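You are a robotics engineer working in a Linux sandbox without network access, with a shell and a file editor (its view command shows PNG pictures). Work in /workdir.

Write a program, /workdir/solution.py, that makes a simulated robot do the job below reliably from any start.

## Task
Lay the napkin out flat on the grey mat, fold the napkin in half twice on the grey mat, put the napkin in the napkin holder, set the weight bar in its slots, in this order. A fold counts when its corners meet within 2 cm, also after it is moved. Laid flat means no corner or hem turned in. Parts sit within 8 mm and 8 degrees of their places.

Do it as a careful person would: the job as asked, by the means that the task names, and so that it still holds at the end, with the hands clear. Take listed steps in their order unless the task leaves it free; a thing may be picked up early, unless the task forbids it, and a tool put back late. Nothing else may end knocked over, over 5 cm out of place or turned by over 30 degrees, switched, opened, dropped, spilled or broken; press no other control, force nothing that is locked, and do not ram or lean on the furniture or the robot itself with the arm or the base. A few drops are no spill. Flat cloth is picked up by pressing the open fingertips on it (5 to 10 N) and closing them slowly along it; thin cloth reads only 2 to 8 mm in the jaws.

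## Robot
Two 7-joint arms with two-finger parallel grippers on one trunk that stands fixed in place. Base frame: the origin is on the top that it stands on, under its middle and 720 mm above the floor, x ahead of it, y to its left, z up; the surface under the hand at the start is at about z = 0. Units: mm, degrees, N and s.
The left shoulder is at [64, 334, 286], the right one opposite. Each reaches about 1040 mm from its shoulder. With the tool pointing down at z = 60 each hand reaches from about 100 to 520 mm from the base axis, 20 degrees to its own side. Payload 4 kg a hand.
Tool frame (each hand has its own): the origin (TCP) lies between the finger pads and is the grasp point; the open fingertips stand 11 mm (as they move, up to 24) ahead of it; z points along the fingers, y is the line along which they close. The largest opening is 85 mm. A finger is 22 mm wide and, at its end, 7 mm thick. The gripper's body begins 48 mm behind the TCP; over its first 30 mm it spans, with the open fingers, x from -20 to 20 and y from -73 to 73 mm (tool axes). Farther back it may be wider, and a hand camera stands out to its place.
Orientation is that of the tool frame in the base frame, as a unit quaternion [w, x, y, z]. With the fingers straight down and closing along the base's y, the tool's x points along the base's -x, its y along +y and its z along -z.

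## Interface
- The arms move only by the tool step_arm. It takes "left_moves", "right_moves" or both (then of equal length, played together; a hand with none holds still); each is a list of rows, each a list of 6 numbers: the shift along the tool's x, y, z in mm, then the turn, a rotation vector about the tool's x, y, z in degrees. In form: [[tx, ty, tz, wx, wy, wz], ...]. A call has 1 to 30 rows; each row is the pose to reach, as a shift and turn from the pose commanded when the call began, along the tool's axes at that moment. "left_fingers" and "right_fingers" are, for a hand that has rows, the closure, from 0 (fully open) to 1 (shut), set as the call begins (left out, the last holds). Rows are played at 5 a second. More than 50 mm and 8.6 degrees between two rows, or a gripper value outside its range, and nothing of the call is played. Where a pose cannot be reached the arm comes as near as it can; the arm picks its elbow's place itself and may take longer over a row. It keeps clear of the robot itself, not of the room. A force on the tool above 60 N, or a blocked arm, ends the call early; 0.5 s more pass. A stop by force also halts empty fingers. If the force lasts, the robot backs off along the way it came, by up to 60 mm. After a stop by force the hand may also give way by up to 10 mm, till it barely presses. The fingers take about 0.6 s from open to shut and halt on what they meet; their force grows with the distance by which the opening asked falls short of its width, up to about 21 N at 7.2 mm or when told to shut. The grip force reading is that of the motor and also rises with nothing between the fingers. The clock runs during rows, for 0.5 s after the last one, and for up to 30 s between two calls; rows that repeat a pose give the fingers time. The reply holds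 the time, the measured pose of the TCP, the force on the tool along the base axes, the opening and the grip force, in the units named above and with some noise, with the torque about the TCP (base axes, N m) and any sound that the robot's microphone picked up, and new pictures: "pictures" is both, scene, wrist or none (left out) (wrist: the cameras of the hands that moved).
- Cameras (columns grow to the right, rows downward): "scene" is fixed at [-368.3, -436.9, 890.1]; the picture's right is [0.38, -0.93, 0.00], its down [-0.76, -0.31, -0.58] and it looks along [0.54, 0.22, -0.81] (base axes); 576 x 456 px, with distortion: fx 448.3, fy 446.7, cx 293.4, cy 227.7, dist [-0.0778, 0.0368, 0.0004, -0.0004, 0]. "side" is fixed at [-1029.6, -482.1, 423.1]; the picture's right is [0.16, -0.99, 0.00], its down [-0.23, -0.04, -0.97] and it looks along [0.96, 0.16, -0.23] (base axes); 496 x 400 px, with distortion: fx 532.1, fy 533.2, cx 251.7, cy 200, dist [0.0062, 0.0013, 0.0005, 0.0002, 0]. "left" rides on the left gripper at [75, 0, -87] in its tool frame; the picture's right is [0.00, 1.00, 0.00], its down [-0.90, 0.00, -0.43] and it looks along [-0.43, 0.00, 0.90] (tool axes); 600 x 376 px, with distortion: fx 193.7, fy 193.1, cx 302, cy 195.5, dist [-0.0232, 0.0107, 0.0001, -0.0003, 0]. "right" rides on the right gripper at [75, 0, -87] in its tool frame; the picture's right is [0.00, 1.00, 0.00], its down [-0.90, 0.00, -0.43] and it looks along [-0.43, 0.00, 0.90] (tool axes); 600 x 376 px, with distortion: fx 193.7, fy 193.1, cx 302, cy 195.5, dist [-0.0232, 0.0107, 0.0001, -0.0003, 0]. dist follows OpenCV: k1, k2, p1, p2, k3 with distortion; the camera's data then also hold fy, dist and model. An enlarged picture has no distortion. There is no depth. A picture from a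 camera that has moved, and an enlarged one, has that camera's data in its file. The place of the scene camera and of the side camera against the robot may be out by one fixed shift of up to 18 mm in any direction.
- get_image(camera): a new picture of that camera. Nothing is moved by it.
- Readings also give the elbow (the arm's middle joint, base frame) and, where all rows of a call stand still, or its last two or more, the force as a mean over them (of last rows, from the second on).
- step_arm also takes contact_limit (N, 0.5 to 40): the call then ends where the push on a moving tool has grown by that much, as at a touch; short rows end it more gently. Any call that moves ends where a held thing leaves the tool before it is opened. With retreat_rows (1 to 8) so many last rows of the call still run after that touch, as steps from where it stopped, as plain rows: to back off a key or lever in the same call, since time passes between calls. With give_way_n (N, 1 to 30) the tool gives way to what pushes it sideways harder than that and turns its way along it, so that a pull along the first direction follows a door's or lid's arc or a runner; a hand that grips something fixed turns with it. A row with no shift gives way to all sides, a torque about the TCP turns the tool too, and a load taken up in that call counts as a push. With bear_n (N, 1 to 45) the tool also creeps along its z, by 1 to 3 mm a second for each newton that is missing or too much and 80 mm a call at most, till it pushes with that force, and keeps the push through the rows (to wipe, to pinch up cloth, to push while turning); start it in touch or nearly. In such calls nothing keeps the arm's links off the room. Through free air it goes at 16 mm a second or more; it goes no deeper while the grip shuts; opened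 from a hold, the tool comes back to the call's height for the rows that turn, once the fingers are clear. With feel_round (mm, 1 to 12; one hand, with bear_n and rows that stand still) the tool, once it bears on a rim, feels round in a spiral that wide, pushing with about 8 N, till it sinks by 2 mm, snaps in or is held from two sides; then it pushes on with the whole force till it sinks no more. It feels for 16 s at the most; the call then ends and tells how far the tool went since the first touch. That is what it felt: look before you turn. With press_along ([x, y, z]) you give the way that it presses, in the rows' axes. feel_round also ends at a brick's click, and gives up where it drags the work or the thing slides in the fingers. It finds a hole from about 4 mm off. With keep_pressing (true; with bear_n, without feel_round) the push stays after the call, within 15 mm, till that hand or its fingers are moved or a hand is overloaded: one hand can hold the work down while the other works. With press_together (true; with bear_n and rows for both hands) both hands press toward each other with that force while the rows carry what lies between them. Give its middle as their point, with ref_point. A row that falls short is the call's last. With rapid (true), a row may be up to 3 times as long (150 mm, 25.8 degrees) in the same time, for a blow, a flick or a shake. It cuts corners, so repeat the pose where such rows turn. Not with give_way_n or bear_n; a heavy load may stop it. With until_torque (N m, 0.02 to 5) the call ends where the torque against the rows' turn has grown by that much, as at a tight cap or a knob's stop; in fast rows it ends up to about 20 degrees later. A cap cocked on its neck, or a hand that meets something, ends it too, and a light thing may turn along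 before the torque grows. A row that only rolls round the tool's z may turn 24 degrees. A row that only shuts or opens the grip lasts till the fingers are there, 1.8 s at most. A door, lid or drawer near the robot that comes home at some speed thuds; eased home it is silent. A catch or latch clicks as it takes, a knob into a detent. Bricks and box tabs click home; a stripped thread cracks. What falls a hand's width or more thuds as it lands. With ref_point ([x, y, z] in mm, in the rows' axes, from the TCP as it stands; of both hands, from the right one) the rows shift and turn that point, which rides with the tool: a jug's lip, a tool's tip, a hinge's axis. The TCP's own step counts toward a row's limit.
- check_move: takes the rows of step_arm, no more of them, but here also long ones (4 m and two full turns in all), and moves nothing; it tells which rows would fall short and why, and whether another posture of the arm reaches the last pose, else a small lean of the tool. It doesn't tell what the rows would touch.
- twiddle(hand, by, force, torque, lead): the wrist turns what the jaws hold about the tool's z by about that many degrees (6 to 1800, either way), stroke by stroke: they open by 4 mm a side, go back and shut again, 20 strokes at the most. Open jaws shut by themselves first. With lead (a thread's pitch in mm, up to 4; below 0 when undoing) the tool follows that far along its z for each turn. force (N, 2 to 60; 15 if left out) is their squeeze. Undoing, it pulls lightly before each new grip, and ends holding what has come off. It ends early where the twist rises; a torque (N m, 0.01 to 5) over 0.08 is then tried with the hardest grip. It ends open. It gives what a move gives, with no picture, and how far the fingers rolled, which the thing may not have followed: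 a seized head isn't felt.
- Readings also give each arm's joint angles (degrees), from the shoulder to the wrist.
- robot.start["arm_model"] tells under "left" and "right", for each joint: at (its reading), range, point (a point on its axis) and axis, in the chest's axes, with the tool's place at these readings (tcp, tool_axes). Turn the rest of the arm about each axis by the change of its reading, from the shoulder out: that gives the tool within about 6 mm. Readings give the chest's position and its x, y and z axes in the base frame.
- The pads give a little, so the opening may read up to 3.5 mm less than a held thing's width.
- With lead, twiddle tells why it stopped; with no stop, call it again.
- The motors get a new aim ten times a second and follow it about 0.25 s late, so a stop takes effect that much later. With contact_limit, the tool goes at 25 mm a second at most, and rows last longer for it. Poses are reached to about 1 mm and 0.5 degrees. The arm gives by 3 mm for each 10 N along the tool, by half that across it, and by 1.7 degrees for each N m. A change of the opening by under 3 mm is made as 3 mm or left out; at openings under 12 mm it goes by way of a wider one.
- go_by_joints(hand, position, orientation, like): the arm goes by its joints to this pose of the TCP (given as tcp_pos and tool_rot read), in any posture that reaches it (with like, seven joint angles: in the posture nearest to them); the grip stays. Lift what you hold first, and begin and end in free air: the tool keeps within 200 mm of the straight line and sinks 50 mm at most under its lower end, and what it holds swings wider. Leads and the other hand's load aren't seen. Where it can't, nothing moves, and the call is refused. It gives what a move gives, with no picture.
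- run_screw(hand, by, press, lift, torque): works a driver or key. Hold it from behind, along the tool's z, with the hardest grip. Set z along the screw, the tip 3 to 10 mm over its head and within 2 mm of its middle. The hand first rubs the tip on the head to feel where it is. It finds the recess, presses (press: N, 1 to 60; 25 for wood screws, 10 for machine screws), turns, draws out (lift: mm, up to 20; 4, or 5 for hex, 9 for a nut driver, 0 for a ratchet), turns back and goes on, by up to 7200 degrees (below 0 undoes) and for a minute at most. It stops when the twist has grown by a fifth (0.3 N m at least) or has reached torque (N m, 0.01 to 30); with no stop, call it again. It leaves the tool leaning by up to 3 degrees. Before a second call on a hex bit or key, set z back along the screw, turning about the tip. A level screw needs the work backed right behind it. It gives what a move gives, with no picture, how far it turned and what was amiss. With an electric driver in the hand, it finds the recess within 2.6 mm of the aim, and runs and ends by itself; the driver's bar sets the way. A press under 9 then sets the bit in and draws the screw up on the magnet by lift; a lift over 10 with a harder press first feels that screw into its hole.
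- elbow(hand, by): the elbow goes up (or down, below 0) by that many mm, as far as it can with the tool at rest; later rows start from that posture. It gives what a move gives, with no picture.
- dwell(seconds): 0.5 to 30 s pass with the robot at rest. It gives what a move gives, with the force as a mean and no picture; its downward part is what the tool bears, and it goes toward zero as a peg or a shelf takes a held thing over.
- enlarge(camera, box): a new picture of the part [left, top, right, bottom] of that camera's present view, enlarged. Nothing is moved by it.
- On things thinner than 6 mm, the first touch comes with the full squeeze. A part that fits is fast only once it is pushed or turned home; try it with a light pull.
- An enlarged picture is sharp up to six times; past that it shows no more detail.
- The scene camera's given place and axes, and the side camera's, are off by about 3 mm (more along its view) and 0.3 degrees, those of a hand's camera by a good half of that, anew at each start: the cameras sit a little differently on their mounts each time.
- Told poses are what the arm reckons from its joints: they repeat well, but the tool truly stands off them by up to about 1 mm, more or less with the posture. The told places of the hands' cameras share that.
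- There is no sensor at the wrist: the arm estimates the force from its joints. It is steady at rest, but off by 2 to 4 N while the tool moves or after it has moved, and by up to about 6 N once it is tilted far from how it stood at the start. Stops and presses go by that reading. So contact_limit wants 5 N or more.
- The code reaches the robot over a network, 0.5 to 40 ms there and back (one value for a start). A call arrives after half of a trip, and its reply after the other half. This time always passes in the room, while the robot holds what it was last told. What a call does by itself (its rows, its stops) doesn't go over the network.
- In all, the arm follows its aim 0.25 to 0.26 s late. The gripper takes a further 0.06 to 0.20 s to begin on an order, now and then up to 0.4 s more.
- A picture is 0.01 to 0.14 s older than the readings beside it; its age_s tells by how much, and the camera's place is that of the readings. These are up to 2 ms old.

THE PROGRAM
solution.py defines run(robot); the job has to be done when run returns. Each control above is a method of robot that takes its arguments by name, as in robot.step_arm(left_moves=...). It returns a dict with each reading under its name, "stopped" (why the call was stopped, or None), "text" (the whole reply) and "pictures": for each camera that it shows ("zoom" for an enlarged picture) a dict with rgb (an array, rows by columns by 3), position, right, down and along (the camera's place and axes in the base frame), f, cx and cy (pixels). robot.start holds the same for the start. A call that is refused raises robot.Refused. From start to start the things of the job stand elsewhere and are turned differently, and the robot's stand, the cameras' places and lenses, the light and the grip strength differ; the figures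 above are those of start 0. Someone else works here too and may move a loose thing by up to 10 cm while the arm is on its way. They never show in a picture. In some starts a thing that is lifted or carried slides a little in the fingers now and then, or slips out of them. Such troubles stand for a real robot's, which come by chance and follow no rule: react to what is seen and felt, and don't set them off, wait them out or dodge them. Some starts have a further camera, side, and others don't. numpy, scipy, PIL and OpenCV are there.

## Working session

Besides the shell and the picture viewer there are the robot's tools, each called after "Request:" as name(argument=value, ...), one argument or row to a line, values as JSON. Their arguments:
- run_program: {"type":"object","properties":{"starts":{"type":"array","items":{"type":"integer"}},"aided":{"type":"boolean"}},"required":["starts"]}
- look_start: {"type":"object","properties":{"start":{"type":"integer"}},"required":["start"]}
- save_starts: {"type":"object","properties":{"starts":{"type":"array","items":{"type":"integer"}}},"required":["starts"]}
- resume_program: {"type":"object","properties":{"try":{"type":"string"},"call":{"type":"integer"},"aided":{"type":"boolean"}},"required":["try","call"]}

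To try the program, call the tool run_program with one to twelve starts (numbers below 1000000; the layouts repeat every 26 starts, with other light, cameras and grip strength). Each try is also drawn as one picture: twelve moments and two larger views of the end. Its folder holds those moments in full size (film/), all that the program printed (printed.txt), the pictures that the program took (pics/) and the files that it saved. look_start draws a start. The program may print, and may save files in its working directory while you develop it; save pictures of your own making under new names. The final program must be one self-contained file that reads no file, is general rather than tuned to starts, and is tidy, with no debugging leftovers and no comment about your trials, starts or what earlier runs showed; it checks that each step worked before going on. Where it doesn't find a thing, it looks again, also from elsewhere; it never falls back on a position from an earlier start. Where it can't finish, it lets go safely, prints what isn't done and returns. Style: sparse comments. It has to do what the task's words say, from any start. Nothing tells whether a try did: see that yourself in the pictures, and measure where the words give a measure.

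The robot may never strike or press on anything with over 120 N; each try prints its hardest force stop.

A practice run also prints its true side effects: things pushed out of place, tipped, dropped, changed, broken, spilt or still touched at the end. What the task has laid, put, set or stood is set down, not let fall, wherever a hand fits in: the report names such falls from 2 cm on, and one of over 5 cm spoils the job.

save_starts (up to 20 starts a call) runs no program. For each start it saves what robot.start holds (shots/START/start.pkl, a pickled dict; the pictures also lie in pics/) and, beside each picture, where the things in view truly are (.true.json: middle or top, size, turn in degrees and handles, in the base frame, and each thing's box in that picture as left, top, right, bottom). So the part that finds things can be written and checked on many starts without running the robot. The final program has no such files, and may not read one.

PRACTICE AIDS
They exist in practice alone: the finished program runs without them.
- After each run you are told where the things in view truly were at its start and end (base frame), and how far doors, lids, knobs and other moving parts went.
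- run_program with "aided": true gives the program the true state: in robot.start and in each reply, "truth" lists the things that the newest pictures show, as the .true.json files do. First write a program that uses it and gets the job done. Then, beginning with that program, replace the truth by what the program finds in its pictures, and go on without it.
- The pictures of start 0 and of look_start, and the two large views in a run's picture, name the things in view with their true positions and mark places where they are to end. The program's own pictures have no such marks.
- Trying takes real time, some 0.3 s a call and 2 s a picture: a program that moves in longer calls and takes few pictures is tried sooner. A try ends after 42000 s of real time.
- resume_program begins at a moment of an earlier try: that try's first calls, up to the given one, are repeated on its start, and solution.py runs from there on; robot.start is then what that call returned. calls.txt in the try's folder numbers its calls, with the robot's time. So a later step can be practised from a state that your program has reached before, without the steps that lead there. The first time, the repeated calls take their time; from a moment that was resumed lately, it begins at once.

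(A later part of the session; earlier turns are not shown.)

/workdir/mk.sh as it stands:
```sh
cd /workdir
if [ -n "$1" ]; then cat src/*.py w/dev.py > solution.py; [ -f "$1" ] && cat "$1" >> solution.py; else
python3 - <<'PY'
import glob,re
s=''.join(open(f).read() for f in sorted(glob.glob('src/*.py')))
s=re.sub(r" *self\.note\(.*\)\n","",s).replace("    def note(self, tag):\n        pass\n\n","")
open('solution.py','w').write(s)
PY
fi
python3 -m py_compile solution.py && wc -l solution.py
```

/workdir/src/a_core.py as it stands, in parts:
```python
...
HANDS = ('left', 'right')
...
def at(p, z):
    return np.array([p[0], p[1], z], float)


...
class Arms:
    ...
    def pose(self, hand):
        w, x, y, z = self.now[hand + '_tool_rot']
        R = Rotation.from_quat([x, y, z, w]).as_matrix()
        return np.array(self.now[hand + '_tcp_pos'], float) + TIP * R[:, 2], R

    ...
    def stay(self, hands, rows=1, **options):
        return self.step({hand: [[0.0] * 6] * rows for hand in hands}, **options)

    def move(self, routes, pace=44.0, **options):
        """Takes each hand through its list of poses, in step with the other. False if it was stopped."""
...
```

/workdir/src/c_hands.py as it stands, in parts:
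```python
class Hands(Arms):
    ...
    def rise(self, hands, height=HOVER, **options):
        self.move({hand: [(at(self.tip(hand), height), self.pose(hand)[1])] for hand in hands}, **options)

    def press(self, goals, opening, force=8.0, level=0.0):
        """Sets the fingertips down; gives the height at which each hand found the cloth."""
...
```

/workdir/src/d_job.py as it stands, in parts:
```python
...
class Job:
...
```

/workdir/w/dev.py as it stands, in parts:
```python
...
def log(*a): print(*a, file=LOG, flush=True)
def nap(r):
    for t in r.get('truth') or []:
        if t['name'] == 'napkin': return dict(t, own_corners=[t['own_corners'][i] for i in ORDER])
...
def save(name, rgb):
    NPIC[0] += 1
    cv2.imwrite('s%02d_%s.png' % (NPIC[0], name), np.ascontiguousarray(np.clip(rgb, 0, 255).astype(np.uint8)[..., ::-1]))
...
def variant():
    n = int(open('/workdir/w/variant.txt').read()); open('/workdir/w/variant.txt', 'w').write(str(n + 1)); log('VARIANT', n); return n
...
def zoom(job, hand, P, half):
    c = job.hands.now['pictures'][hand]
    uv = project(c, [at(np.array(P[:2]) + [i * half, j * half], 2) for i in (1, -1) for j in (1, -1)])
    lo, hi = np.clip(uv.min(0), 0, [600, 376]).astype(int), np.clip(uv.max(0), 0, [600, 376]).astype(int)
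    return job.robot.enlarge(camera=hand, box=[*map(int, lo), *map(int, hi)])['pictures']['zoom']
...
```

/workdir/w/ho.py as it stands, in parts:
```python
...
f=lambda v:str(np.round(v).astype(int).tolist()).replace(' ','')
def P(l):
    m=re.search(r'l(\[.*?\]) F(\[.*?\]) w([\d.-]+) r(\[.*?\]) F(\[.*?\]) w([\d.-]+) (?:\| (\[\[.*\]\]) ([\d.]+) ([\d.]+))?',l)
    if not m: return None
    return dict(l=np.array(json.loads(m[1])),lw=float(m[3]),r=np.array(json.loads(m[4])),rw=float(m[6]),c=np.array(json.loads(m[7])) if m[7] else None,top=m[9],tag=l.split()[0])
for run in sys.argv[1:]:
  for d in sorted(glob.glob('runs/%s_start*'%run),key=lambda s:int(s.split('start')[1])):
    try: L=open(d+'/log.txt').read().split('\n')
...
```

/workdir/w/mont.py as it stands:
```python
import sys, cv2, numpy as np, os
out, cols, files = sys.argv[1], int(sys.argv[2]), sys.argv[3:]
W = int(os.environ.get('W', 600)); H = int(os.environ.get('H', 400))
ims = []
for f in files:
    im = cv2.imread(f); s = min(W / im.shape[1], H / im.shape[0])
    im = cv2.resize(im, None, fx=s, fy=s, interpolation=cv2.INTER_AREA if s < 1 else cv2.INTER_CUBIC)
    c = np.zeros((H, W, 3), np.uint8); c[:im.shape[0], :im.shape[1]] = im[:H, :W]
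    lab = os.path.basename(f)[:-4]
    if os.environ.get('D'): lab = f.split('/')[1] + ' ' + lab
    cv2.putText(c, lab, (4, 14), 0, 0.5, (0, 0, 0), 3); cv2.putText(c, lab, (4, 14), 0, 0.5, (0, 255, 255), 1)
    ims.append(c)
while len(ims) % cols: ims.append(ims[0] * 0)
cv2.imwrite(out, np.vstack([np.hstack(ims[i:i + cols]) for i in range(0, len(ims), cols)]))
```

```bash
cd /workdir && for s in 168 117; do echo == $s; awk '/ORDER/{f=1} f{print} /TRUE folds 1/{if(f)exit}' runs/197_start$s/log.txt | grep -v "^swing\|clear_hands\|STRIPE\|EDGE\|SEEN" | sed 's/ r[0-9]* / /; s/  */ /g' | cut -c1-190; done
```

```text
== 168
 ORDER [0, 1, 2, 3]
 SHEAR -7.8 sides [373, 371, 378, 375]
hover:8 t154.2 l[420,63,75] F[-1,0,0] w37.8 r[383,-301,75] F[-2,-1,1] w37.8 | [[60,91,1],[29,-281,1],[399,-308,1],[434,68,1]] 0.98 5.0
 CORNER [432. 69.] ([431.5, 66.6], 178, -90)
 CORNER [ 396. -309.] ([399.2, -305.3], 82, -178)
press:3 t155.3 l[419,59,2] F[0,0,1] w37.8 r[387,-296,3] F[-2,0,2] w37.8 | [[60,91,1],[29,-281,1],[399,-308,1],[434,68,1]] 0.98 5.0
press:2 t156.3 l[419,60,-1] F[-1,0,5] w38.1 r[387,-296,0] F[-1,0,2] w38.1 | [[60,91,1],[29,-281,1],[399,-308,1],[434,68,1]] 0.98 5.0
press:2 t157.2 l[419,59,-1] F[-1,1,9] w38.1 r[387,-296,-1] F[-2,0,8] w38.1 | [[60,91,1],[29,-281,1],[399,-308,1],[434,68,1]] 0.98 5.0
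pinch:1 t158.5 l[419,58,1] F[-2,1,8] w1.9 r[386,-296,1] F[-4,-1,8] w1.9 | [[82,96,1],[45,-281,1],[385,-306,1],[420,63,1]] 0.96 16.0
 P take_corners first_fold left 1.70 2.00 9.2 1.9
 P take_corners first_fold right 2.04 2.00 8.3 1.9
take_corner:3 t159.6 l[409,60,38] F[-1,0,-1] w1.9 r[376,-295,38] F[0,0,0] w1.9 | [[82,96,1],[46,-281,1],[376,-305,37],[410,64,37]] 0.93 53.0
first_fold:11 t162.5 l[419,69,372] F[1,0,-1] w1.9 r[419,-292,372] F[0,2,0] w1.9 | [[448,73,30],[456,-301,31],[420,-302,372],[420,74,371]] 0.11 387.0
first_fold:15 t166.2 l[156,70,139] F[1,0,-2] w1.9 r[157,-291,140] F[1,0,1] w1.9 | [[399,74,10],[398,-302,6],[158,-300,139],[156,75,139]] 0.65 153.0
first_fold:6 t167.9 l[276,68,110] F[-1,-1,-2] w1.9 r[275,-291,109] F[-2,0,0] w1.9 | [[399,74,10],[398,-303,6],[276,-301,109],[276,73,110]] 0.52 125.0
 CORNER [394. 76.] ([401.2, 72.0], 176, -94)
 CORNER [ 394. -298.] ([399.5, -303.5], 88, 180)
first_fold:4 t169.5 l[324,71,62] F[1,1,-1] w1.9 r[322,-290,61] F[0,-1,1] w1.9 | [[399,74,10],[398,-302,6],[322,-299,61],[324,76,62]] 0.51 78.0
 CORNER [401. 72.] ([400.5, 72.4], 178, -92)
 CORNER [ 400. -304.] ([398.5, -303.3], 85, 180)
first_fold:3 t170.7 l[359,70,39] F[-1,0,-1] w1.9 r[371,-290,39] F[-1,1,-1] w1.9 | [[399,74,10],[398,-303,6],[371,-300,39],[360,75,38]] 0.47 54.0
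first_fold:1 t172.0 l[359,70,39] F[-2,0,0] w50.6 r[371,-290,39] F[-1,0,-1] w50.6 | [[402,74,1],[399,-302,4],[406,-299,1],[394,74,2]] 0.51 17.0
first_fold:1 t172.7 l[378,68,50] F[0,0,0] w50.6 r[376,-287,51] F[0,0,0] w50.6 | [[402,74,1],[399,-302,4],[406,-299,1],[394,74,2]] 0.51 17.0
first_fold:1 t174.2 l[378,68,50] F[0,0,0] w0.0 r[376,-287,50] F[-1,0,0] w0.0 | [[402,74,1],[399,-302,4],[406,-299,1],[394,74,2]] 0.51 17.0
press:2 t175.1 l[378,69,3] F[-1,0,-2] w0.0 r[377,-286,3] F[0,0,1] w0.0 | [[401,74,1],[399,-303,3],[409,-299,1],[402,64,1]] 0.51 17.0
press:2 t176.1 l[379,68,1] F[-2,2,8] w0.0 r[377,-287,2] F[0,0,3] w0.0 | [[402,73,0],[398,-303,1],[409,-299,1],[401,62,1]] 0.52 17.0
press:2 t177.0 l[379,68,1] F[-1,1,7] w0.0 r[377,-287,2] F[0,0,6] w0.0 | [[402,73,0],[398,-303,1],[409,-299,1],[401,62,1]] 0.52 17.0
rise:2 t178.1 l[379,67,73] F[-2,0,-2] w0.0 r[376,-287,73] F[0,1,1] w0.0 | [[401,74,1],[398,-303,3],[408,-299,1],[401,62,1]] 0.51 17.0
hover:2 t179.7 l[386,77,110] F[1,0,0] w85.1 r[384,-239,110] F[-1,-1,1] w85.1 | [[401,74,1],[398,-303,3],[408,-299,1],[401,62,1]] 0.51 17.0
 U f0 l est-guess [-3, 6] err [-4, 16] stripe 40.437000997396
 U f0 est-guess [10, 4] err [1, 0] stripe 33.48058175518646
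 TRUE folds 1 open 0.51 top 17.0 mid [316.0, -115.0, 2.0] d03 12 d12 11 spread 377.0 [[401,74,1],[398,-303,3],[408,-299,1],[401,62,1]]
== 117
 ORDER [0, 1, 2, 3]
 SHEAR -7.3 sides [373, 372, 377, 373]
hover:8 t138.2 l[419,62,75] F[2,-1,-4] w38.2 r[381,-301,75] F[2,-3,0] w38.2 | [[56,96,1],[21,-275,1],[392,-305,1],[428,70,1]] 0.98 5.0
 CORNER [432. 70.] ([431.0, 67.8], 179, -95)
 CORNER [ 394. -309.] ([393.2, -305.6], 84, 177)
press:3 t139.4 l[417,61,2] F[2,0,-1] w38.2 r[381,-297,2] F[2,0,1] w37.4 | [[56,96,1],[21,-275,1],[392,-305,1],[428,70,1]] 0.98 5.0
press:2 t140.3 l[418,61,-1] F[1,2,7] w38.5 r[382,-297,-1] F[1,-1,4] w37.4 | [[56,96,1],[21,-275,1],[392,-305,1],[429,70,1]] 0.98 5.0
press:2 t141.3 l[418,61,-1] F[2,3,9] w38.9 r[382,-297,-1] F[1,-2,9] w38.5 | [[56,96,1],[21,-275,1],[392,-304,1],[429,70,1]] 0.98 5.0
pinch:1 t142.4 l[417,60,1] F[0,-1,10] w2.2 r[381,-296,1] F[1,1,7] w2.2 | [[75,98,1],[42,-279,1],[382,-300,1],[419,65,0]] 0.94 15.0
 P take_corners first_fold left 1.79 2.00 9.3 2.2
 P take_corners first_fold right 1.87 2.00 8.6 2.2
take_corner:3 t143.5 l[406,62,35] F[2,-2,-3] w2.2 r[371,-295,38] F[2,2,0] w2.2 | [[75,98,1],[42,-279,1],[372,-299,38],[413,65,30]] 0.91 50.0
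first_fold:11 t146.3 l[425,69,373] F[4,-3,-2] w2.2 r[424,-292,373] F[2,3,1] w2.2 | [[462,72,31],[449,-302,30],[425,-295,373],[432,74,368]] 0.1 386.0
first_fold:15 t149.8 l[160,69,141] F[3,-1,-1] w2.2 r[161,-292,139] F[3,2,0] w2.2 | [[402,76,9],[406,-300,6],[162,-295,138],[163,77,132]] 0.66 152.0
first_fold:6 t151.6 l[279,69,110] F[1,-3,-3] w2.2 r[281,-291,111] F[1,0,2] w2.2 | [[402,76,9],[406,-301,6],[282,-295,110],[286,78,104]] 0.51 123.0
 CORNER [399. 77.] ([409.2, 71.8], -180, -90)
 CORNER [ 399. -299.] ([410.0, -302.3], 90, -180)
first_fold:4 t152.9 l[333,71,61] F[2,-1,-1] w2.2 r[332,-289,62] F[1,1,0] w2.2 | [[402,76,9],[406,-300,6],[333,-293,61],[340,80,54]] 0.51 74.0
 CORNER [409. 72.] ([407.2, 72.1], 180, -90)
 CORNER [ 410. -302.] ([408.8, -302.8], 90, 180)
first_fold:3 t154.2 l[366,71,39] F[1,-1,-2] w2.2 r[380,-290,39] F[2,0,2] w2.2 | [[402,76,9],[408,-301,6],[382,-293,38],[373,79,32]] 0.47 52.0
first_fold:1 t155.5 l[366,71,40] F[1,1,-1] w50.4 r[381,-291,39] F[2,-2,2] w50.4 | [[404,76,1],[411,-300,2],[416,-293,1],[399,79,4]] 0.51 18.0
first_fold:1 t156.2 l[385,69,50] F[2,0,-2] w50.4 r[387,-287,50] F[1,-2,0] w50.4 | [[404,76,1],[411,-300,2],[416,-293,1],[399,79,4]] 0.51 18.0
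first_fold:1 t157.4 l[385,69,50] F[2,0,-2] w0.0 r[387,-287,50] F[1,-2,0] w0.0 | [[404,76,1],[411,-300,2],[416,-293,1],[399,79,4]] 0.51 18.0
press:2 t158.3 l[384,69,4] F[2,-1,0] w0.0 r[386,-287,4] F[3,-2,0] w0.0 | [[404,74,1],[411,-300,2],[416,-293,1],[404,66,1]] 0.51 16.0
press:2 t159.3 l[385,68,2] F[2,0,6] w0.0 r[386,-287,1] F[1,-2,7] w0.0 | [[404,74,0],[411,-300,0],[418,-293,2],[404,65,1]] 0.51 16.0
rise:2 t160.2 l[385,69,73] F[2,0,-2] w0.0 r[386,-287,74] F[3,0,0] w0.0 | [[404,75,1],[410,-300,2],[417,-293,1],[404,66,2]] 0.51 16.0
hover:2 t161.3 l[392,76,110] F[3,0,-3] w85.3 r[393,-238,110] F[2,0,-1] w85.3 | [[404,75,1],[410,-300,2],[417,-293,1],[404,66,2]] 0.51 16.0
 U f0 l est-guess [-3, 7] err [0, 13] stripe 40.60873032452186
 U f0 est-guess [8, 8] err [0, -2] stripe 33.99772844570348
 TRUE folds 1 open 0.51 top 16.0 mid [323.0, -114.0, 2.0] d03 9 d12 10 spread 375.0 [[404,75,1],[410,-300,2],[417,-293,1],[404,66,2]]
```

```bash
cd /workdir && for s in 157; do echo == $s; awk '/ORDER/{f=1} f{print} /an arm was/{if(f)exit}' runs/197_start$s/log.txt | grep -v "^swing\|STRIPE\|EDGE" | sed 's/ r[0-9]* / /; s/  */ /g' | cut -c1-260; done
```

```text
== 157
 ORDER [0, 1, 2, 3]
 SHEAR -8.3 sides [373, 371, 375, 372]
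hover:8 t139.7 l[421,58,74] F[0,1,1] w38.4 r[382,-302,75] F[1,-1,-1] w37.7 | [[58,96,1],[21,-275,1],[391,-305,1],[429,68,4]] 0.98 6.0
 CORNER [433. 65.] ([432.9, 67.5], -178, -93)
 CORNER [ 396. -311.] ([394.7, -303.8], 82, 175)
press:3 t140.9 l[420,61,3] F[2,0,2] w38.4 r[382,-295,2] F[1,-1,0] w37.7 | [[58,96,1],[21,-275,1],[391,-305,1],[429,68,4]] 0.98 6.0
press:2 t141.8 l[420,61,0] F[2,0,1] w38.4 r[383,-295,-1] F[0,0,6] w37.9 | [[58,96,1],[21,-275,1],[392,-305,1],[429,68,1]] 0.99 6.0
press:2 t142.7 l[420,61,-1] F[0,1,8] w38.9 r[383,-295,-1] F[0,0,8] w37.9 | [[58,96,1],[21,-275,1],[392,-305,1],[429,68,1]] 0.98 6.0
pinch:1 t144.0 l[420,59,1] F[-1,-1,9] w0.0 r[382,-294,1] F[-3,1,10] w1.7 | [[75,101,1],[37,-273,1],[383,-300,0],[421,62,0]] 0.95 13.0
 P take_corners first_fold left 1.46 2.00 7.8 0.0
 P take_corners first_fold right 1.54 2.00 7.9 1.7
 X weak l
gather:1 t145.5 l[420,59,1] F[1,1,1] w37.9 r[382,-294,1] F[-3,1,10] w1.7 | [[75,101,1],[36,-274,1],[383,-300,0],[429,69,2]] 0.96 15.0
rise:1 t146.2 l[420,60,26] F[2,0,2] w37.9 r[382,-294,1] F[-3,1,10] w1.7 | [[75,101,1],[36,-274,1],[383,-300,0],[439,66,3]] 0.97 12.0
hover:2 t147.2 l[418,62,75] F[2,0,0] w37.9 r[382,-294,1] F[-3,1,10] w1.7 | [[75,101,1],[36,-274,1],[383,-300,0],[439,66,3]] 0.97 12.0
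 CORNER [433. 68.] ([441.7, 64.2], 176, -96)
press:4 t148.5 l[428,57,2] F[1,0,2] w37.9 r[382,-294,1] F[-3,1,11] w1.7 | [[75,101,1],[36,-274,1],[383,-300,0],[439,66,3]] 0.97 12.0
press:2 t149.4 l[428,57,0] F[0,0,7] w37.9 r[382,-294,1] F[-2,1,10] w1.7 | [[75,101,1],[36,-274,1],[383,-300,0],[440,66,3]] 0.97 12.0
pinch:1 t150.5 l[428,56,1] F[1,-1,8] w1.9 r[382,-294,1] F[-3,1,10] w1.7 | [[87,107,1],[40,-267,1],[383,-300,0],[428,64,0]] 0.95 14.0
 P take_corners first_fold left 2.19 2.40 7.3 1.9
take_corner:3 t151.6 l[417,57,37] F[0,0,0] w1.9 r[372,-294,38] F[0,1,-1] w0.7 | [[87,107,1],[41,-267,1],[379,-297,30],[417,66,36]] 0.91 47.0
first_fold:11 t154.3 l[426,69,373] F[1,-3,1] w1.9 r[424,-290,373] F[0,2,-1] w0.7 | [[460,86,31],[456,-288,23],[431,-291,361],[426,78,372]] 0.11 384.0
first_fold:15 t158.0 l[162,69,139] F[2,-1,1] w1.9 r[160,-292,141] F[1,2,0] w0.5 | [[402,84,10],[408,-290,7],[151,-291,130],[160,79,138]] 0.67 151.0
 LETGO the fingers are empty
spread:1 t159.1 l[162,69,139] F[3,0,2] w1.9 r[160,-292,141] F[1,0,1] w40.3 | [[417,88,11],[386,-286,7],[253,-211,2],[160,80,138]] 0.69 151.0
spread:8 t161.4 l[162,69,139] F[3,0,2] w1.9 r[449,-391,300] F[1,0,-1] w40.3 | [[417,88,11],[386,-286,7],[253,-211,2],[160,80,138]] 0.69 151.0
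spread:19 t165.5 l[570,90,74] F[5,-2,-2] w1.9 r[450,-391,299] F[0,0,-1] w40.3 | [[465,121,1],[412,-255,7],[335,-128,2],[568,100,73]] 0.45 85.0 STOP 19 (left hand): the arm was blocked (forearm on something outside); the commanded pose is now t
clear_hands:2 t167.0 l[557,90,74] F[1,1,1] w85.2 r[449,-391,299] F[0,0,-1] w84.7 | [[465,121,1],[412,-255,7],[335,-129,2],[590,95,1]] 0.48 30.0 STOP 1 (left hand): the arm was blocked (forearm on something outside); the commanded pose is now th
 LETGO an arm was stopped: stopped in row 1 (left hand): the arm was blocked (forearm on something outside); the commanded pose is now the measured one
```

```bash
cd /workdir && cat > w/pat.py <<'E'
import sys,re,glob,json,numpy as np
exec(open('w/ho.py').read().split('for run')[0])
for run in sys.argv[1:]:
  for d in sorted(glob.glob('runs/%s_start*'%run),key=lambda s:int(s.split('start')[1])):
    try: L=open(d+'/log.txt').read().split('\n')
    except Exception: continue
    for i,l in enumerate(L):
        if 'ORDER' in l:
            S=[];U=[]
            for x in L[i+1:]:
                if 'LETGO' in x or 'TRUE' in x: break
                if P(x): S.append(P(x))
                if x.startswith('  U'): U.append(re.search(r'err (\[.*?\]|None)',x)[1].replace(' ',''))
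            k=[j for j,p in enumerate(S) if p['tag']=='first_fold:1']
            if len(k)<3 or S[0]['c'] is None: print(d,'-'); break
            t=[p for p in S if p['tag'].startswith('take_corner')][0]
            a,b,h=S[k[1]]['c'],S[-1]['c'],S[k[0]-1]
            print(d[5:].replace('_start',':'),'w',t['lw'],t['rw'],'c3-tip',f(h['c'][3]-h['l']),'L',f(a[3]-a[0]),f((b[3]-b[0])[:2]),'R',f(a[2]-a[1]),f((b[2]-b[1])[:2]),'err',*U,'FAIL' if 'LETGO' in x else '')
            break
E
python3 w/pat.py 181 185 187 191 197; D=1 W=300 H=300 python3 w/mont.py w/m0.png 4 $(ls runs/197_start168/s*_up.png | head -1) $(ls runs/197_start117/s*_up.png | head -1) $(ls runs/197_start89/s*_up.png | head -1) $(ls runs/191_start155/s*_up.png | head -1)
```

```text
181:83 w 2.0 2.0 c3-tip [0,7,-1] L [-1,6,1] [4,6] R [9,6,-3] [10,6] err [2,-1] [1,-4] 
181:88 w 2.0 2.0 c3-tip [0,6,-1] L [5,4,-1] [6,4] R [7,6,0] [7,6] err [3,-3] [1,-4] 
181:89 w 1.6 1.9 c3-tip [1,2,0] L [2,3,1] [3,4] R [5,8,-1] [7,8] err [4,-3] [1,-1] 
181:90 w 2.0 2.0 c3-tip [1,3,-1] L [-6,8,3] [-5,9] R [13,13,-6] [12,13] err [8,3] [-1,2] FAIL
181:91 w 1.6 1.6 c3-tip [0,1,0] L [-5,3,2] [6,2] R [9,6,-3] [10,6] err [2,1] [0,-1] 
181:92 w 1.9 1.9 c3-tip [0,6,0] L [-1,4,0] [1,3] R [7,7,-1] [7,6] err [4,-2] [-1,0] 
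181:93 w 2.0 2.0 c3-tip [0,4,0] L [6,2,-2] [8,2] R [8,3,-2] [8,3] err [1,-3] [0,-1] 
181:94 w 2.0 1.6 c3-tip [0,6,-1] L [-5,11,1] [-4,11] R [13,15,-5] [12,14] err [8,-1] [-1,0] FAIL
181:95 w 1.6 1.6 c3-tip [0,4,1] L [4,4,0] [5,4] R [9,5,-2] [9,6] err [2,-1] [0,1] 
181:96 w 2.1 2.1 c3-tip [0,2,0] L [10,1,-4] [10,1] R [6,3,-2] [7,3] err [1,-2] [0,-1] 
181:97 w 2.0 2.0 c3-tip [1,8,0] L [5,6,-1] [6,6] R [9,4,-2] [9,4] err [3,-5] [3,1] 
181:98 w 2.0 1.6 c3-tip [0,6,-2] L [-2,5,1] [2,5] R [7,2,-1] [6,2] err [5,2] [0,2] 
185:112 w 2.0 2.0 c3-tip [0,9,-3] L [-4,3,3] [3,3] R [8,5,-2] [8,5] err [7,-2] [3,1] 
185:113 w 1.7 1.7 c3-tip [1,1,0] L [1,3,0] [3,3] R [6,6,0] [6,5] err [1,-3] [-1,-1] 
185:114 w 1.9 1.9 c3-tip [0,1,0] L [-1,6,1] [1,5] R [6,6,-1] [6,6] err [7,2] [3,2] 
185:115 w 2.0 2.0 c3-tip [1,2,0] L [-8,6,3] [1,7] R [11,6,-3] [11,6] err [-1,-2] [-2,1] 
185:116 w 2.0 2.0 c3-tip [0,4,0] L [9,0,-3] [11,0] R [2,3,0] [3,3] err [0,0] [0,0] 
185:117 w 1.4 2.2 c3-tip [7,1,-15] L [-18,17,5] [-16,20] R [19,31,-4] [20,31] err [10,-5] FAIL
185:118 w 2.0 2.0 c3-tip [0,5,0] L [-8,4,1] [3,4] R [8,5,-1] [8,5] err [1,-1] [1,2] 
185:119 w 2.0 1.6 c3-tip [1,1,-1] L [-2,3,3] [0,3] R [7,6,-1] [7,6] err [5,2] [1,1] 
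185:120 w 2.1 2.1 c3-tip [0,5,0] L [1,4,0] [1,4] R [6,5,-1] [6,5] err [3,-2] [0,2] 
185:121 w 2.0 2.0 c3-tip [0,7,-1] L [1,8,0] [1,9] R [8,5,-2] [8,5] err [3,-4] [0,-1] 
185:122 w 2.0 1.7 c3-tip [0,3,-1] L [2,6,0] [4,6] R [9,7,-2] [9,7] err [6,0] [3,-1] 
185:123 w 1.9 1.9 c3-tip [0,4,-1] L [2,4,0] [4,4] R [7,5,-2] [8,5] err [4,-1] [0,0] 
187:136 w 2.0 2.0 c3-tip [0,4,0] L [4,-1,-1] [7,-1] R [4,4,-1] [5,4] err [4,1] [3,0] 
187:137 w 2.1 1.5 c3-tip [1,7,0] L [-10,3,1] [3,5] R [13,8,-6] [13,8] err [5,-2] [4,-1] 
187:138 w 2.0 1.7 c3-tip [0,5,-1] L [4,3,-1] [4,3] R [7,6,-2] [8,7] err [6,1] [0,-3] 
187:139 w 2.0 2.0 c3-tip [0,4,0] L [6,2,-2] [8,2] R [7,5,-2] [8,5] err [3,-2] [4,-2] 
187:140 w 2.0 2.0 c3-tip [1,5,-1] L [4,4,0] [4,3] R [4,6,-1] [5,6] err [3,0] [3,0] 
187:141 w 2.1 2.1 c3-tip [0,5,0] L [4,2,-1] [5,2] R [6,6,-2] [6,6] err [2,0] [1,-1] 
187:142 w 2.0 2.0 c3-tip [0,6,-1] L [-4,3,5] [3,3] R [6,8,-2] [6,8] err [7,1] [1,1] 
187:143 w 2.0 2.0 c3-tip [0,4,0] L [-3,4,3] [2,4] R [9,8,-3] [10,8] err [4,0] [0,0] 
191:144 w 2.0 2.0 c3-tip [0,7,-1] L [6,2,-2] [7,2] R [2,5,0] [4,5] err [2,-1] [3,-2] 
191:145 w 1.6 1.6 c3-tip [0,4,-1] L [-2,8,1] [-1,9] R [14,12,-5] [15,12] err [4,-1] [1,-2] 
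191:146 w 2.1 1.5 c3-tip [0,1,-1] L [4,2,-1] [5,2] R [4,3,-1] [4,3] err [7,2] [2,1] 
191:147 w 2.0 2.0 c3-tip [1,3,0] L [-8,7,2] [5,7] R [8,4,-2] [8,4] err [2,2] [1,-2] 
191:148 w 1.5 1.5 c3-tip [0,2,0] L [1,7,0] [2,6] R [10,7,-2] [10,7] err [5,0] [-1,-4] 
191:149 w 1.9 1.9 c3-tip [1,5,0] L [5,5,-1] [5,5] R [8,6,-2] [8,6] err [4,-3] [-2,2] 
191:150 w 1.9 1.6 c3-tip [1,5,-1] L [3,4,-1] [4,4] R [8,8,-1] [8,8] err [6,3] [-3,-1] 
191:151 w 1.9 1.9 c3-tip [0,4,0] L [4,3,0] [5,3] R [9,10,-2] [9,9] err [7,2] [1,-2] 
191:152 w 1.9 1.9 c3-tip [-1,2,-2] L [-3,9,2] [-2,9] R [11,13,-4] [11,13] err [9,5] [-2,0] 
191:153 w 2.0 2.0 c3-tip [0,6,0] L [-2,4,1] [3,5] R [4,4,-1] [5,4] err [4,-1] [1,0] 
191:154 w 1.5 1.5 c3-tip [0,4,0] L [8,-2,-2] [8,-1] R [5,4,-1] [6,4] err [1,-2] [1,-1] 
191:155 w 2.0 2.0 c3-tip [0,6,0] L [-10,8,1] [-6,-4] R [11,8,-4] [11,8] err [1,16] [2,4] 
197:89 w 1.9 1.9 c3-tip [0,4,0] L [-4,5,3] [2,4] R [8,8,-2] [9,8] err [4,1] [1,0] 
197:91 w 1.6 1.6 c3-tip [0,2,-1] L [2,2,0] [2,3] R [8,8,-1] [9,8] err [3,2] [1,-1] 
197:113 w 1.7 1.7 c3-tip [0,2,1] L [-5,8,3] [2,8] R [9,7,-2] [9,8] err [4,1] [-1,-1] 
197:117 w 2.2 2.2 c3-tip [7,8,-7] L [-5,3,3] [0,-9] R [5,7,-1] [7,7] err [0,13] [0,-2] 
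197:120 w 2.1 2.1 c3-tip [0,4,-1] L [5,2,-1] [5,2] R [6,4,-1] [6,4] err [4,-1] [0,0] 
197:145 w 2.0 1.6 c3-tip [0,4,0] L [1,6,0] [3,5] R [10,8,-1] [10,8] err [3,0] [0,-3] 
197:152 w 1.9 1.9 c3-tip [0,2,-1] L [2,4,0] [3,4] R [9,6,-2] [9,6] err [6,2] [-1,-1] 
197:155 w 1.7 2.0 c3-tip [0,5,0] L [7,5,-1] [7,6] R [7,6,-2] [7,6] err [4,-1] [1,3] 
runs/197_start157 -
197:161 w 2.0 1.5 c3-tip [0,7,-1] L [3,5,-1] [4,5] R [8,9,-2] [9,9] err [8,1] [-1,-3] 
197:168 w 1.9 1.9 c3-tip [1,5,-1] L [-8,0,1] [0,-12] R [7,3,-3] [10,4] err [-4,16] [1,0] 
197:169 w 1.5 2.0 c3-tip [0,3,0] L [8,1,-2] [9,2] R [1,3,1] [3,4] err [2,1] [3,1] 
```

View /workdir/w/m0.png

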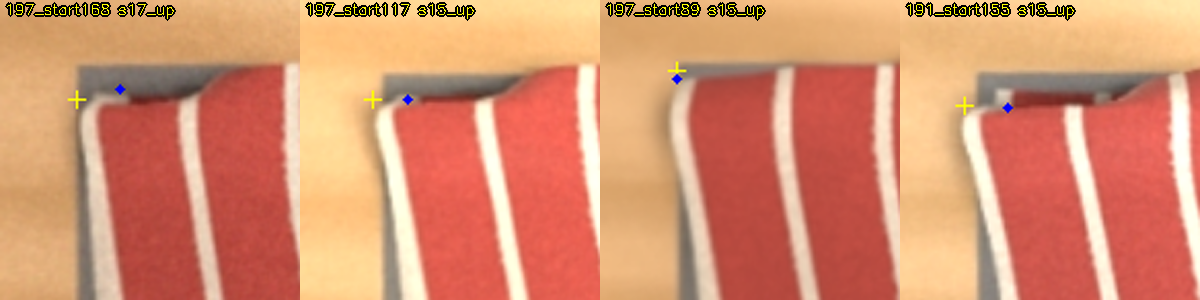

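```bash
cd /workdir
grep " 174.2 s\| 172.7 s" runs/197_start168/calls.txt | cut -c1-80; grep " 157.4 s" runs/197_start117/calls.txt | cut -c1-80; t=$(grep "first_fold:1 " runs/191_start155/log.txt | tail -1 | awk '{print substr($2,2)}'); grep " $t s" runs/191_start155/calls.txt | cut -c1-80
cat > w/e23.py <<'E'

def run(robot):
    job = Job(robot); job.parked = True; hands = job.hands
    V = variant()
    def show(tag, pic=False):
        hands.stay(HANDS, pictures='wrist'); t = nap(hands.now)
        c = np.array(t['own_corners'], float); print(tag, (c[3] - c[0]).astype(int).tolist(), c[0].astype(int).tolist(), end='; ')
        if pic:
            p = c[0][:2] - [15, 25]
            save(tag, zoom(job, 'left', p, 55)['rgb'])
    G = dict(globals(), V=V, job=job, hands=hands, show=show)
    exec(open('/workdir/w/par.txt').read(), G)
E
cat > w/par.txt <<'E'
tip, R = hands.pose('left'); aim = tip[:2] + [22, 10]
def pat(a, i):
    hands.press({'left': (aim + [a, -i], R)}, 0, 6.0, 2.0); hands.rise(['left'], 30)
def path(*pts, pace=12): hands.move({'left': [(at(aim + [a, -i], z), R) for a, i, z in pts]}, pace=pace)
V %= 4
print('V', V, end=' ')
if V == 0:
    path((-15, -5, 110), pace=40); hands.stay(['left'], opening=85); show('before', 1); hands.stay(['left'], opening=0); pat(-22, 10)
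if V == 1: pat(-10, 10)
if V == 2: path((-16, 75, 30), (-16, 75, 4), (-16, 5, 4), (-16, 5, 30))
if V == 3: path((12, 10, 30), (12, 10, 8), (-18, 10, 7), (-18, 10, 3), (-18, 10, 30))
path((-15, -5, 110), pace=40); hands.stay(['left'], opening=85); show('after', 1)
E
echo 0 > w/variant.txt; sh mk.sh w/e23.py
```

```text
84 172.7 s step_arm
85 174.2 s step_arm
75 157.4 s step_arm
76 158.6 s step_arm
1488 solution.py
```

Request:
resume_program(
  try="197_start168",
  call=85,
  aided=true,
)

```text
start 168: the program crashed; ended at 181 s after 4 calls; force stops 0; side effects: none; picture: runs/198_start168/film.png
truly, at the start (base frame, mm): napkin middle [193.0, -150.0, 11.0], its own corners [[129.0, 37.0, 1.0], [25.0, -216.0, 1.0], [153.0, -303.0, 2.0], [294.0, -48.0, 3.0]], 53% lying open; grey mat top [182.0, -180.0, 0.0], turned -90.0 degrees; napkin holder top [100.0, -580.0, 4.0], turned -90.0 degrees; weight bar middle [278.0, -510.0, 17.0], turned 93.0 degrees
truly, at the end (base frame, mm): napkin middle [330.0, -253.0, 13.0], its own corners [[275.0, -115.0, 1.0], [415.0, -358.0, 1.0], [381.0, -300.0, 29.0], [424.0, -310.0, 11.0]], 27% lying open; grey mat top [182.0, -180.0, 0.0], turned -90.0 degrees; napkin holder top [100.0, -580.0, 4.0], turned -90.0 degrees; weight bar middle [599.0, -570.0, 17.0], turned -90.0 degrees; fittings case leaflet middle [404.0, -480.0, -172.0], turned -90.0 degrees; plate rack leaflet middle [404.0, 120.0, -172.0], turned -90.0 degrees; display turntable leaflet middle [604.0, -180.0, -172.0], turned -90.0 degrees; napkin holder middle [100.0, -580.0, 21.0], turned -90.0 degrees
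V 0 before [149, -195, 10] [275, -115, 1]; Traceback (most recent call last):
  File "<frozen runpy>", line 203, in _run_module_as_main
  File "<frozen runpy>", line 88, in _run_code
  File "solution.py", line 1488, in run
    exec(open('/workdir/w/par.txt').read(), G)
    ~~~~^^^^^^^^^^^^^^^^^^^^^^^^^^^^^^^^^^^^^^
  File "<string>", line 8, in <module>
  File "solution.py", line 1486, in show
    save(tag, zoom(job, 'left', p, 55)['rgb'])
              ~~~~^^^^^^^^^^^^^^^^^^^^
  File "solution.py", line 1357, in zoom
    return job.robot.enlarge(camera=hand, box=[*map(int, lo), *map(int, hi)])['pictures']['zoom']
           ~~~~~~~~~~~~~~~~~^^^^^^^^^^^^^^^^^^^^^^^^^^^^^^^^^^^^^^^^^^^^^^^^^
           ~~~~~~~~~~~~^^
Refused: the box must be [left, top, right, bottom]
```

```bash
cd /workdir && echo 0 > w/variant.txt
```

```text
(no output)
```

Request:
resume_program(
  try="197_start117",
  call=75,
  aided=true,
)

```text
start 117: the program ran to its end; ended at 169 s after 12 calls; force stops 0; side effects: none; picture: runs/199_start117/film.png
truly, at the start (base frame, mm): napkin middle [233.0, -118.0, 10.0], its own corners [[52.0, -37.0, 1.0], [171.0, -284.0, 1.0], [328.0, -260.0, 4.0], [222.0, 45.0, 1.0]], 53% lying open; grey mat top [182.0, -180.0, 0.0], turned -90.0 degrees; napkin holder top [100.0, -580.0, 4.0], turned -90.0 degrees; weight bar middle [298.0, -532.0, 17.0], turned -82.0 degrees; napkin holder middle [100.0, -580.0, 21.0], turned -90.0 degrees
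truly, at the end (base frame, mm): napkin middle [323.0, -114.0, 2.0], its own corners [[404.0, 75.0, 1.0], [411.0, -300.0, 2.0], [416.0, -293.0, 1.0], [404.0, 65.0, 2.0]], 51% lying open; grey mat top [182.0, -180.0, 0.0], turned -90.0 degrees; napkin holder top [100.0, -580.0, 4.0], turned -90.0 degrees; weight bar middle [599.0, -571.0, 17.0], turned 90.0 degrees; napkin holder middle [100.0, -580.0, 21.0], turned -90.0 degrees
V 0 before [-5, 3, 3] [404, 76, 1]; after [0, -10, 1] [404, 75, 1];
```

Request:
resume_program(
  try="197_start117",
  call=75,
  aided=true,
)

```text
start 117: the program ran to its end; ended at 164 s after 7 calls; force stops 0; side effects: none; picture: runs/200_start117/film.png
truly, at the start (base frame, mm): napkin middle [233.0, -118.0, 10.0], its own corners [[52.0, -37.0, 1.0], [171.0, -284.0, 1.0], [328.0, -260.0, 4.0], [222.0, 45.0, 1.0]], 53% lying open; grey mat top [182.0, -180.0, 0.0], turned -90.0 degrees; napkin holder top [100.0, -580.0, 4.0], turned -90.0 degrees; weight bar middle [298.0, -532.0, 17.0], turned -82.0 degrees; napkin holder middle [100.0, -580.0, 21.0], turned -90.0 degrees
truly, at the end (base frame, mm): napkin middle [322.0, -113.0, 2.0], its own corners [[404.0, 75.0, 1.0], [411.0, -300.0, 3.0], [417.0, -292.0, 1.0], [404.0, 66.0, 1.0]], 51% lying open; grey mat top [182.0, -180.0, 0.0], turned -90.0 degrees; napkin holder top [100.0, -580.0, 4.0], turned -90.0 degrees; weight bar middle [599.0, -571.0, 17.0], turned 90.0 degrees; napkin holder middle [100.0, -580.0, 21.0], turned -90.0 degrees
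V 1 after [0, -9, 0] [404, 75, 1];
```

Request:
resume_program(
  try="197_start117",
  call=75,
  aided=true,
)

```text
start 117: the program ran to its end; ended at 165 s after 5 calls; force stops 0; side effects: none; picture: runs/201_start117/film.png
truly, at the start (base frame, mm): napkin middle [233.0, -118.0, 10.0], its own corners [[52.0, -37.0, 1.0], [171.0, -284.0, 1.0], [328.0, -260.0, 4.0], [222.0, 45.0, 1.0]], 53% lying open; grey mat top [182.0, -180.0, 0.0], turned -90.0 degrees; napkin holder top [100.0, -580.0, 4.0], turned -90.0 degrees; weight bar middle [298.0, -532.0, 17.0], turned -82.0 degrees; napkin holder middle [100.0, -580.0, 21.0], turned -90.0 degrees
truly, at the end (base frame, mm): napkin middle [334.0, -94.0, 2.0], its own corners [[406.0, 90.0, 1.0], [414.0, -290.0, 3.0], [456.0, -251.0, 1.0], [397.0, 120.0, 1.0]], 54% lying open; grey mat top [182.0, -180.0, 0.0], turned -90.0 degrees; napkin holder top [100.0, -580.0, 4.0], turned -90.0 degrees; weight bar middle [599.0, -571.0, 17.0], turned 90.0 degrees; napkin holder middle [100.0, -580.0, 21.0], turned -90.0 degrees
V 2 after [-9, 30, 0] [406, 90, 1];
```

Request:
resume_program(
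  try="197_start117",
  call=75,
  aided=true,
)

```text
start 117: the program ran to its end; ended at 164 s after 5 calls; force stops 0; side effects: none; picture: runs/202_start117/film.png
truly, at the start (base frame, mm): napkin middle [233.0, -118.0, 10.0], its own corners [[52.0, -37.0, 1.0], [171.0, -284.0, 1.0], [328.0, -260.0, 4.0], [222.0, 45.0, 1.0]], 53% lying open; grey mat top [182.0, -180.0, 0.0], turned -90.0 degrees; napkin holder top [100.0, -580.0, 4.0], turned -90.0 degrees; weight bar middle [298.0, -532.0, 17.0], turned -82.0 degrees; napkin holder middle [100.0, -580.0, 21.0], turned -90.0 degrees
truly, at the end (base frame, mm): napkin middle [322.0, -114.0, 2.0], its own corners [[404.0, 76.0, 1.0], [411.0, -300.0, 2.0], [416.0, -293.0, 1.0], [402.0, 80.0, 7.0]], 51% lying open; grey mat top [182.0, -180.0, 0.0], turned -90.0 degrees; napkin holder top [100.0, -580.0, 4.0], turned -90.0 degrees; weight bar middle [599.0, -571.0, 17.0], turned 90.0 degrees; napkin holder middle [100.0, -580.0, 21.0], turned -90.0 degrees
V 3 after [-2, 4, 6] [404, 76, 1];
```

```bash
cd /workdir && D=1 W=300 H=260 python3 w/mont.py w/m0.png 5 runs/199_start117/s0*.png runs/20[012]_start117/s0*.png
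```

```text
(no output)
```

View /workdir/w/m0.png

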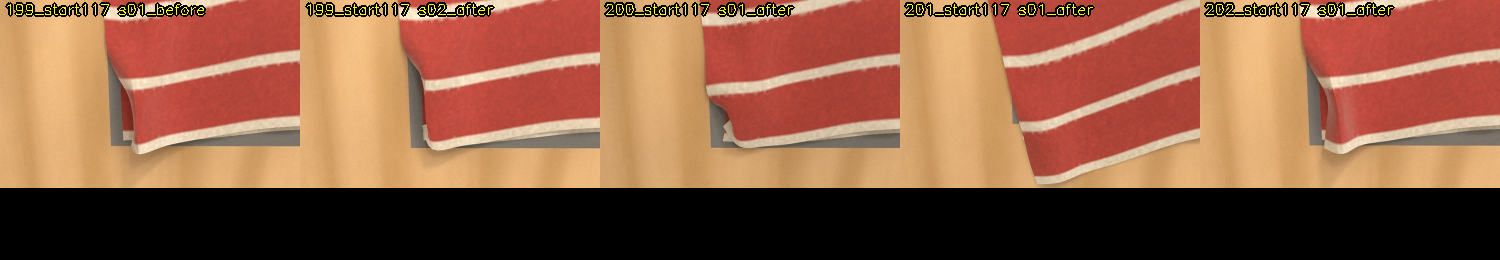

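```bash
cd /workdir && cat > w/par.txt <<'E'
tip, R = hands.pose('left'); aim = tip[:2] + [22, 10]
def pat(a, i):
    hands.press({'left': (aim + [a, -i], R)}, 0, 6.0, 2.0); hands.rise(['left'], 30)
def path(*pts, pace=12): hands.move({'left': [(at(aim + [a, -i], z), R) for a, i, z in pts]}, pace=pace)
def bear(): hands.stay(['left'], 2, bear_n=6.0); hands.stay(['left'], 2, bear_n=6.0); hands.rise(['left'], 30)
V %= 3
print('V', V, end=' ')
if V == 0: path((12, 10, 30), (12, 10, 8), (-22, 10, 7)); pat(-22, 10)
if V == 1: path((12, 10, 30), (12, 10, 9), (-22, 10, 7), (-22, 10, 3.5)); bear()
if V == 2: path((12, 10, 30), (12, 10, 10), (-10, 10, 8), (-14, 10, 3.5)); bear()
path((-15, -5, 110), pace=40); hands.stay(['left'], opening=85); show('after', 1)
E
echo 0 > w/variant.txt
```

```text
(no output)
```

Request:
resume_program(
  try="197_start117",
  call=75,
  aided=true,
)

```text
start 117: the program ran to its end; ended at 166 s after 8 calls; force stops 0; side effects: none; picture: runs/203_start117/film.png
truly, at the start (base frame, mm): napkin middle [233.0, -118.0, 10.0], its own corners [[52.0, -37.0, 1.0], [171.0, -284.0, 1.0], [328.0, -260.0, 4.0], [222.0, 45.0, 1.0]], 53% lying open; grey mat top [182.0, -180.0, 0.0], turned -90.0 degrees; napkin holder top [100.0, -580.0, 4.0], turned -90.0 degrees; weight bar middle [298.0, -532.0, 17.0], turned -82.0 degrees; napkin holder middle [100.0, -580.0, 21.0], turned -90.0 degrees
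truly, at the end (base frame, mm): napkin middle [322.0, -114.0, 2.0], its own corners [[404.0, 76.0, 2.0], [411.0, -300.0, 2.0], [416.0, -293.0, 1.0], [411.0, 80.0, 2.0]], 51% lying open; grey mat top [182.0, -180.0, 0.0], turned -90.0 degrees; napkin holder top [100.0, -580.0, 4.0], turned -90.0 degrees; weight bar middle [599.0, -571.0, 17.0], turned 90.0 degrees; napkin holder middle [100.0, -580.0, 21.0], turned -90.0 degrees
V 0 after [7, 4, 0] [404, 76, 2];
```

Request:
resume_program(
  try="197_start117",
  call=75,
  aided=true,
)

```text
start 117: the program ran to its end; ended at 166 s after 8 calls; force stops 0; side effects: none; picture: runs/204_start117/film.png
truly, at the start (base frame, mm): napkin middle [233.0, -118.0, 10.0], its own corners [[52.0, -37.0, 1.0], [171.0, -284.0, 1.0], [328.0, -260.0, 4.0], [222.0, 45.0, 1.0]], 53% lying open; grey mat top [182.0, -180.0, 0.0], turned -90.0 degrees; napkin holder top [100.0, -580.0, 4.0], turned -90.0 degrees; weight bar middle [298.0, -532.0, 17.0], turned -82.0 degrees; napkin holder middle [100.0, -580.0, 21.0], turned -90.0 degrees
truly, at the end (base frame, mm): napkin middle [322.0, -114.0, 2.0], its own corners [[404.0, 77.0, 1.0], [411.0, -300.0, 2.0], [416.0, -293.0, 1.0], [402.0, 80.0, 5.0]], 51% lying open; grey mat top [182.0, -180.0, 0.0], turned -90.0 degrees; napkin holder top [100.0, -580.0, 4.0], turned -90.0 degrees; weight bar middle [599.0, -571.0, 17.0], turned 90.0 degrees; napkin holder middle [100.0, -580.0, 21.0], turned -90.0 degrees
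V 1 after [-2, 3, 4] [404, 77, 1];
```

Request:
resume_program(
  try="197_start117",
  call=75,
  aided=true,
)

```text
start 117: the program ran to its end; ended at 166 s after 8 calls; force stops 0; side effects: none; picture: runs/205_start117/film.png
truly, at the start (base frame, mm): napkin middle [233.0, -118.0, 10.0], its own corners [[52.0, -37.0, 1.0], [171.0, -284.0, 1.0], [328.0, -260.0, 4.0], [222.0, 45.0, 1.0]], 53% lying open; grey mat top [182.0, -180.0, 0.0], turned -90.0 degrees; napkin holder top [100.0, -580.0, 4.0], turned -90.0 degrees; weight bar middle [298.0, -532.0, 17.0], turned -82.0 degrees; napkin holder middle [100.0, -580.0, 21.0], turned -90.0 degrees
truly, at the end (base frame, mm): napkin middle [322.0, -114.0, 2.0], its own corners [[404.0, 76.0, 1.0], [411.0, -300.0, 2.0], [416.0, -293.0, 1.0], [403.0, 80.0, 8.0]], 51% lying open; grey mat top [182.0, -180.0, 0.0], turned -90.0 degrees; napkin holder top [100.0, -580.0, 4.0], turned -90.0 degrees; weight bar middle [599.0, -571.0, 17.0], turned 90.0 degrees; napkin holder middle [100.0, -580.0, 21.0], turned -90.0 degrees
V 2 after [-1, 4, 7] [404, 76, 1];
```

```bash
cd /workdir && D=1 W=330 H=210 python3 w/mont.py w/m0.png 3 runs/20[345]_start117/s0*.png
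```

```text
(no output)
```

View /workdir/w/m0.png

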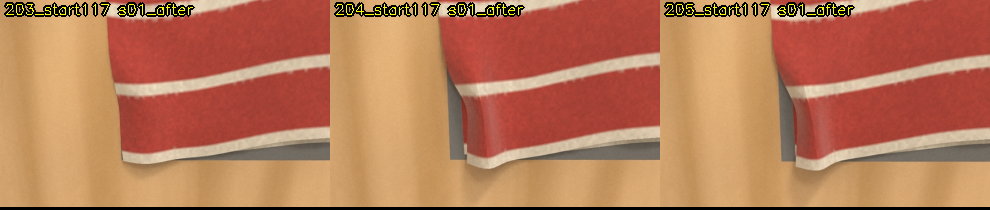

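```bash
cd /workdir; cat > w/par.txt <<'E'
tip, R = hands.pose('left'); aim = tip[:2] + [22, 10]
def pat(a, i):
    hands.press({'left': (aim + [a, -i], R)}, 0, 6.0, 2.0); hands.rise(['left'], 30)
def path(*pts, pace=12): hands.move({'left': [(at(aim + [a, -i], z), R) for a, i, z in pts]}, pace=pace)
V %= 3
print('V', V, end=' '); show('before')
if V < 2: path((12, 7.5, 30), (12, 7.5, 9), (-22, 7.5, 9), (-22, 7.5, 30)); show('brushed')
pat(-22, 10)
path((-15, -5, 110), pace=40); hands.stay(['left'], opening=85); show('after', 1)
E
echo 0 > w/variant.txt
```

```text
(no output)
```

Request:
resume_program(
  try="197_start117",
  call=75,
  aided=true,
)

```text
start 117: the program ran to its end; ended at 168 s after 10 calls; force stops 0; side effects: none; picture: runs/206_start117/film.png
truly, at the start (base frame, mm): napkin middle [233.0, -118.0, 10.0], its own corners [[52.0, -37.0, 1.0], [171.0, -284.0, 1.0], [328.0, -260.0, 4.0], [222.0, 45.0, 1.0]], 53% lying open; grey mat top [182.0, -180.0, 0.0], turned -90.0 degrees; napkin holder top [100.0, -580.0, 4.0], turned -90.0 degrees; weight bar middle [298.0, -532.0, 17.0], turned -82.0 degrees; napkin holder middle [100.0, -580.0, 21.0], turned -90.0 degrees
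truly, at the end (base frame, mm): napkin middle [322.0, -114.0, 2.0], its own corners [[404.0, 76.0, 3.0], [411.0, -300.0, 2.0], [416.0, -293.0, 1.0], [410.0, 79.0, 1.0]], 51% lying open; grey mat top [182.0, -180.0, 0.0], turned -90.0 degrees; napkin holder top [100.0, -580.0, 4.0], turned -90.0 degrees; weight bar middle [599.0, -571.0, 17.0], turned 90.0 degrees; napkin holder middle [100.0, -580.0, 21.0], turned -90.0 degrees
V 0 before [-5, 3, 3] [404, 76, 1]; brushed [-2, 3, 4] [404, 76, 1]; after [6, 3, -2] [404, 76, 3];
```

Request:
resume_program(
  try="191_start155",
  call=76,
  aided=true,
)

```text
start 155: the program ran to its end; ended at 168 s after 10 calls; force stops 0; side effects: none; picture: runs/207_start155/film.png
truly, at the start (base frame, mm): napkin middle [247.0, -68.0, 10.0], its own corners [[165.0, 106.0, 1.0], [92.0, -159.0, 2.0], [211.0, -177.0, 2.0], [344.0, 56.0, 4.0]], 53% lying open; grey mat top [182.0, -180.0, 0.0], turned -90.0 degrees; napkin holder top [100.0, -580.0, 4.0], turned -90.0 degrees; weight bar middle [290.0, -459.0, 17.0], turned -103.0 degrees
truly, at the end (base frame, mm): napkin middle [323.0, -115.0, 2.0], its own corners [[405.0, 73.0, 2.0], [410.0, -302.0, 5.0], [421.0, -294.0, 1.0], [410.0, 82.0, 1.0]], 51% lying open; grey mat top [182.0, -180.0, 0.0], turned -90.0 degrees; napkin holder top [100.0, -580.0, 4.0], turned -90.0 degrees; weight bar middle [602.0, -571.0, 17.0], turned 90.0 degrees; fittings case leaflet middle [404.0, -480.0, -172.0], turned -90.0 degrees; plate rack leaflet middle [404.0, 120.0, -172.0], turned -90.0 degrees; napkin holder middle [100.0, -580.0, 21.0], turned -90.0 degrees
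V 1 before [-10, 8, 1] [405, 73, 1]; brushed [-6, 8, 3] [405, 73, 1]; after [5, 9, -1] [405, 73, 2];
```

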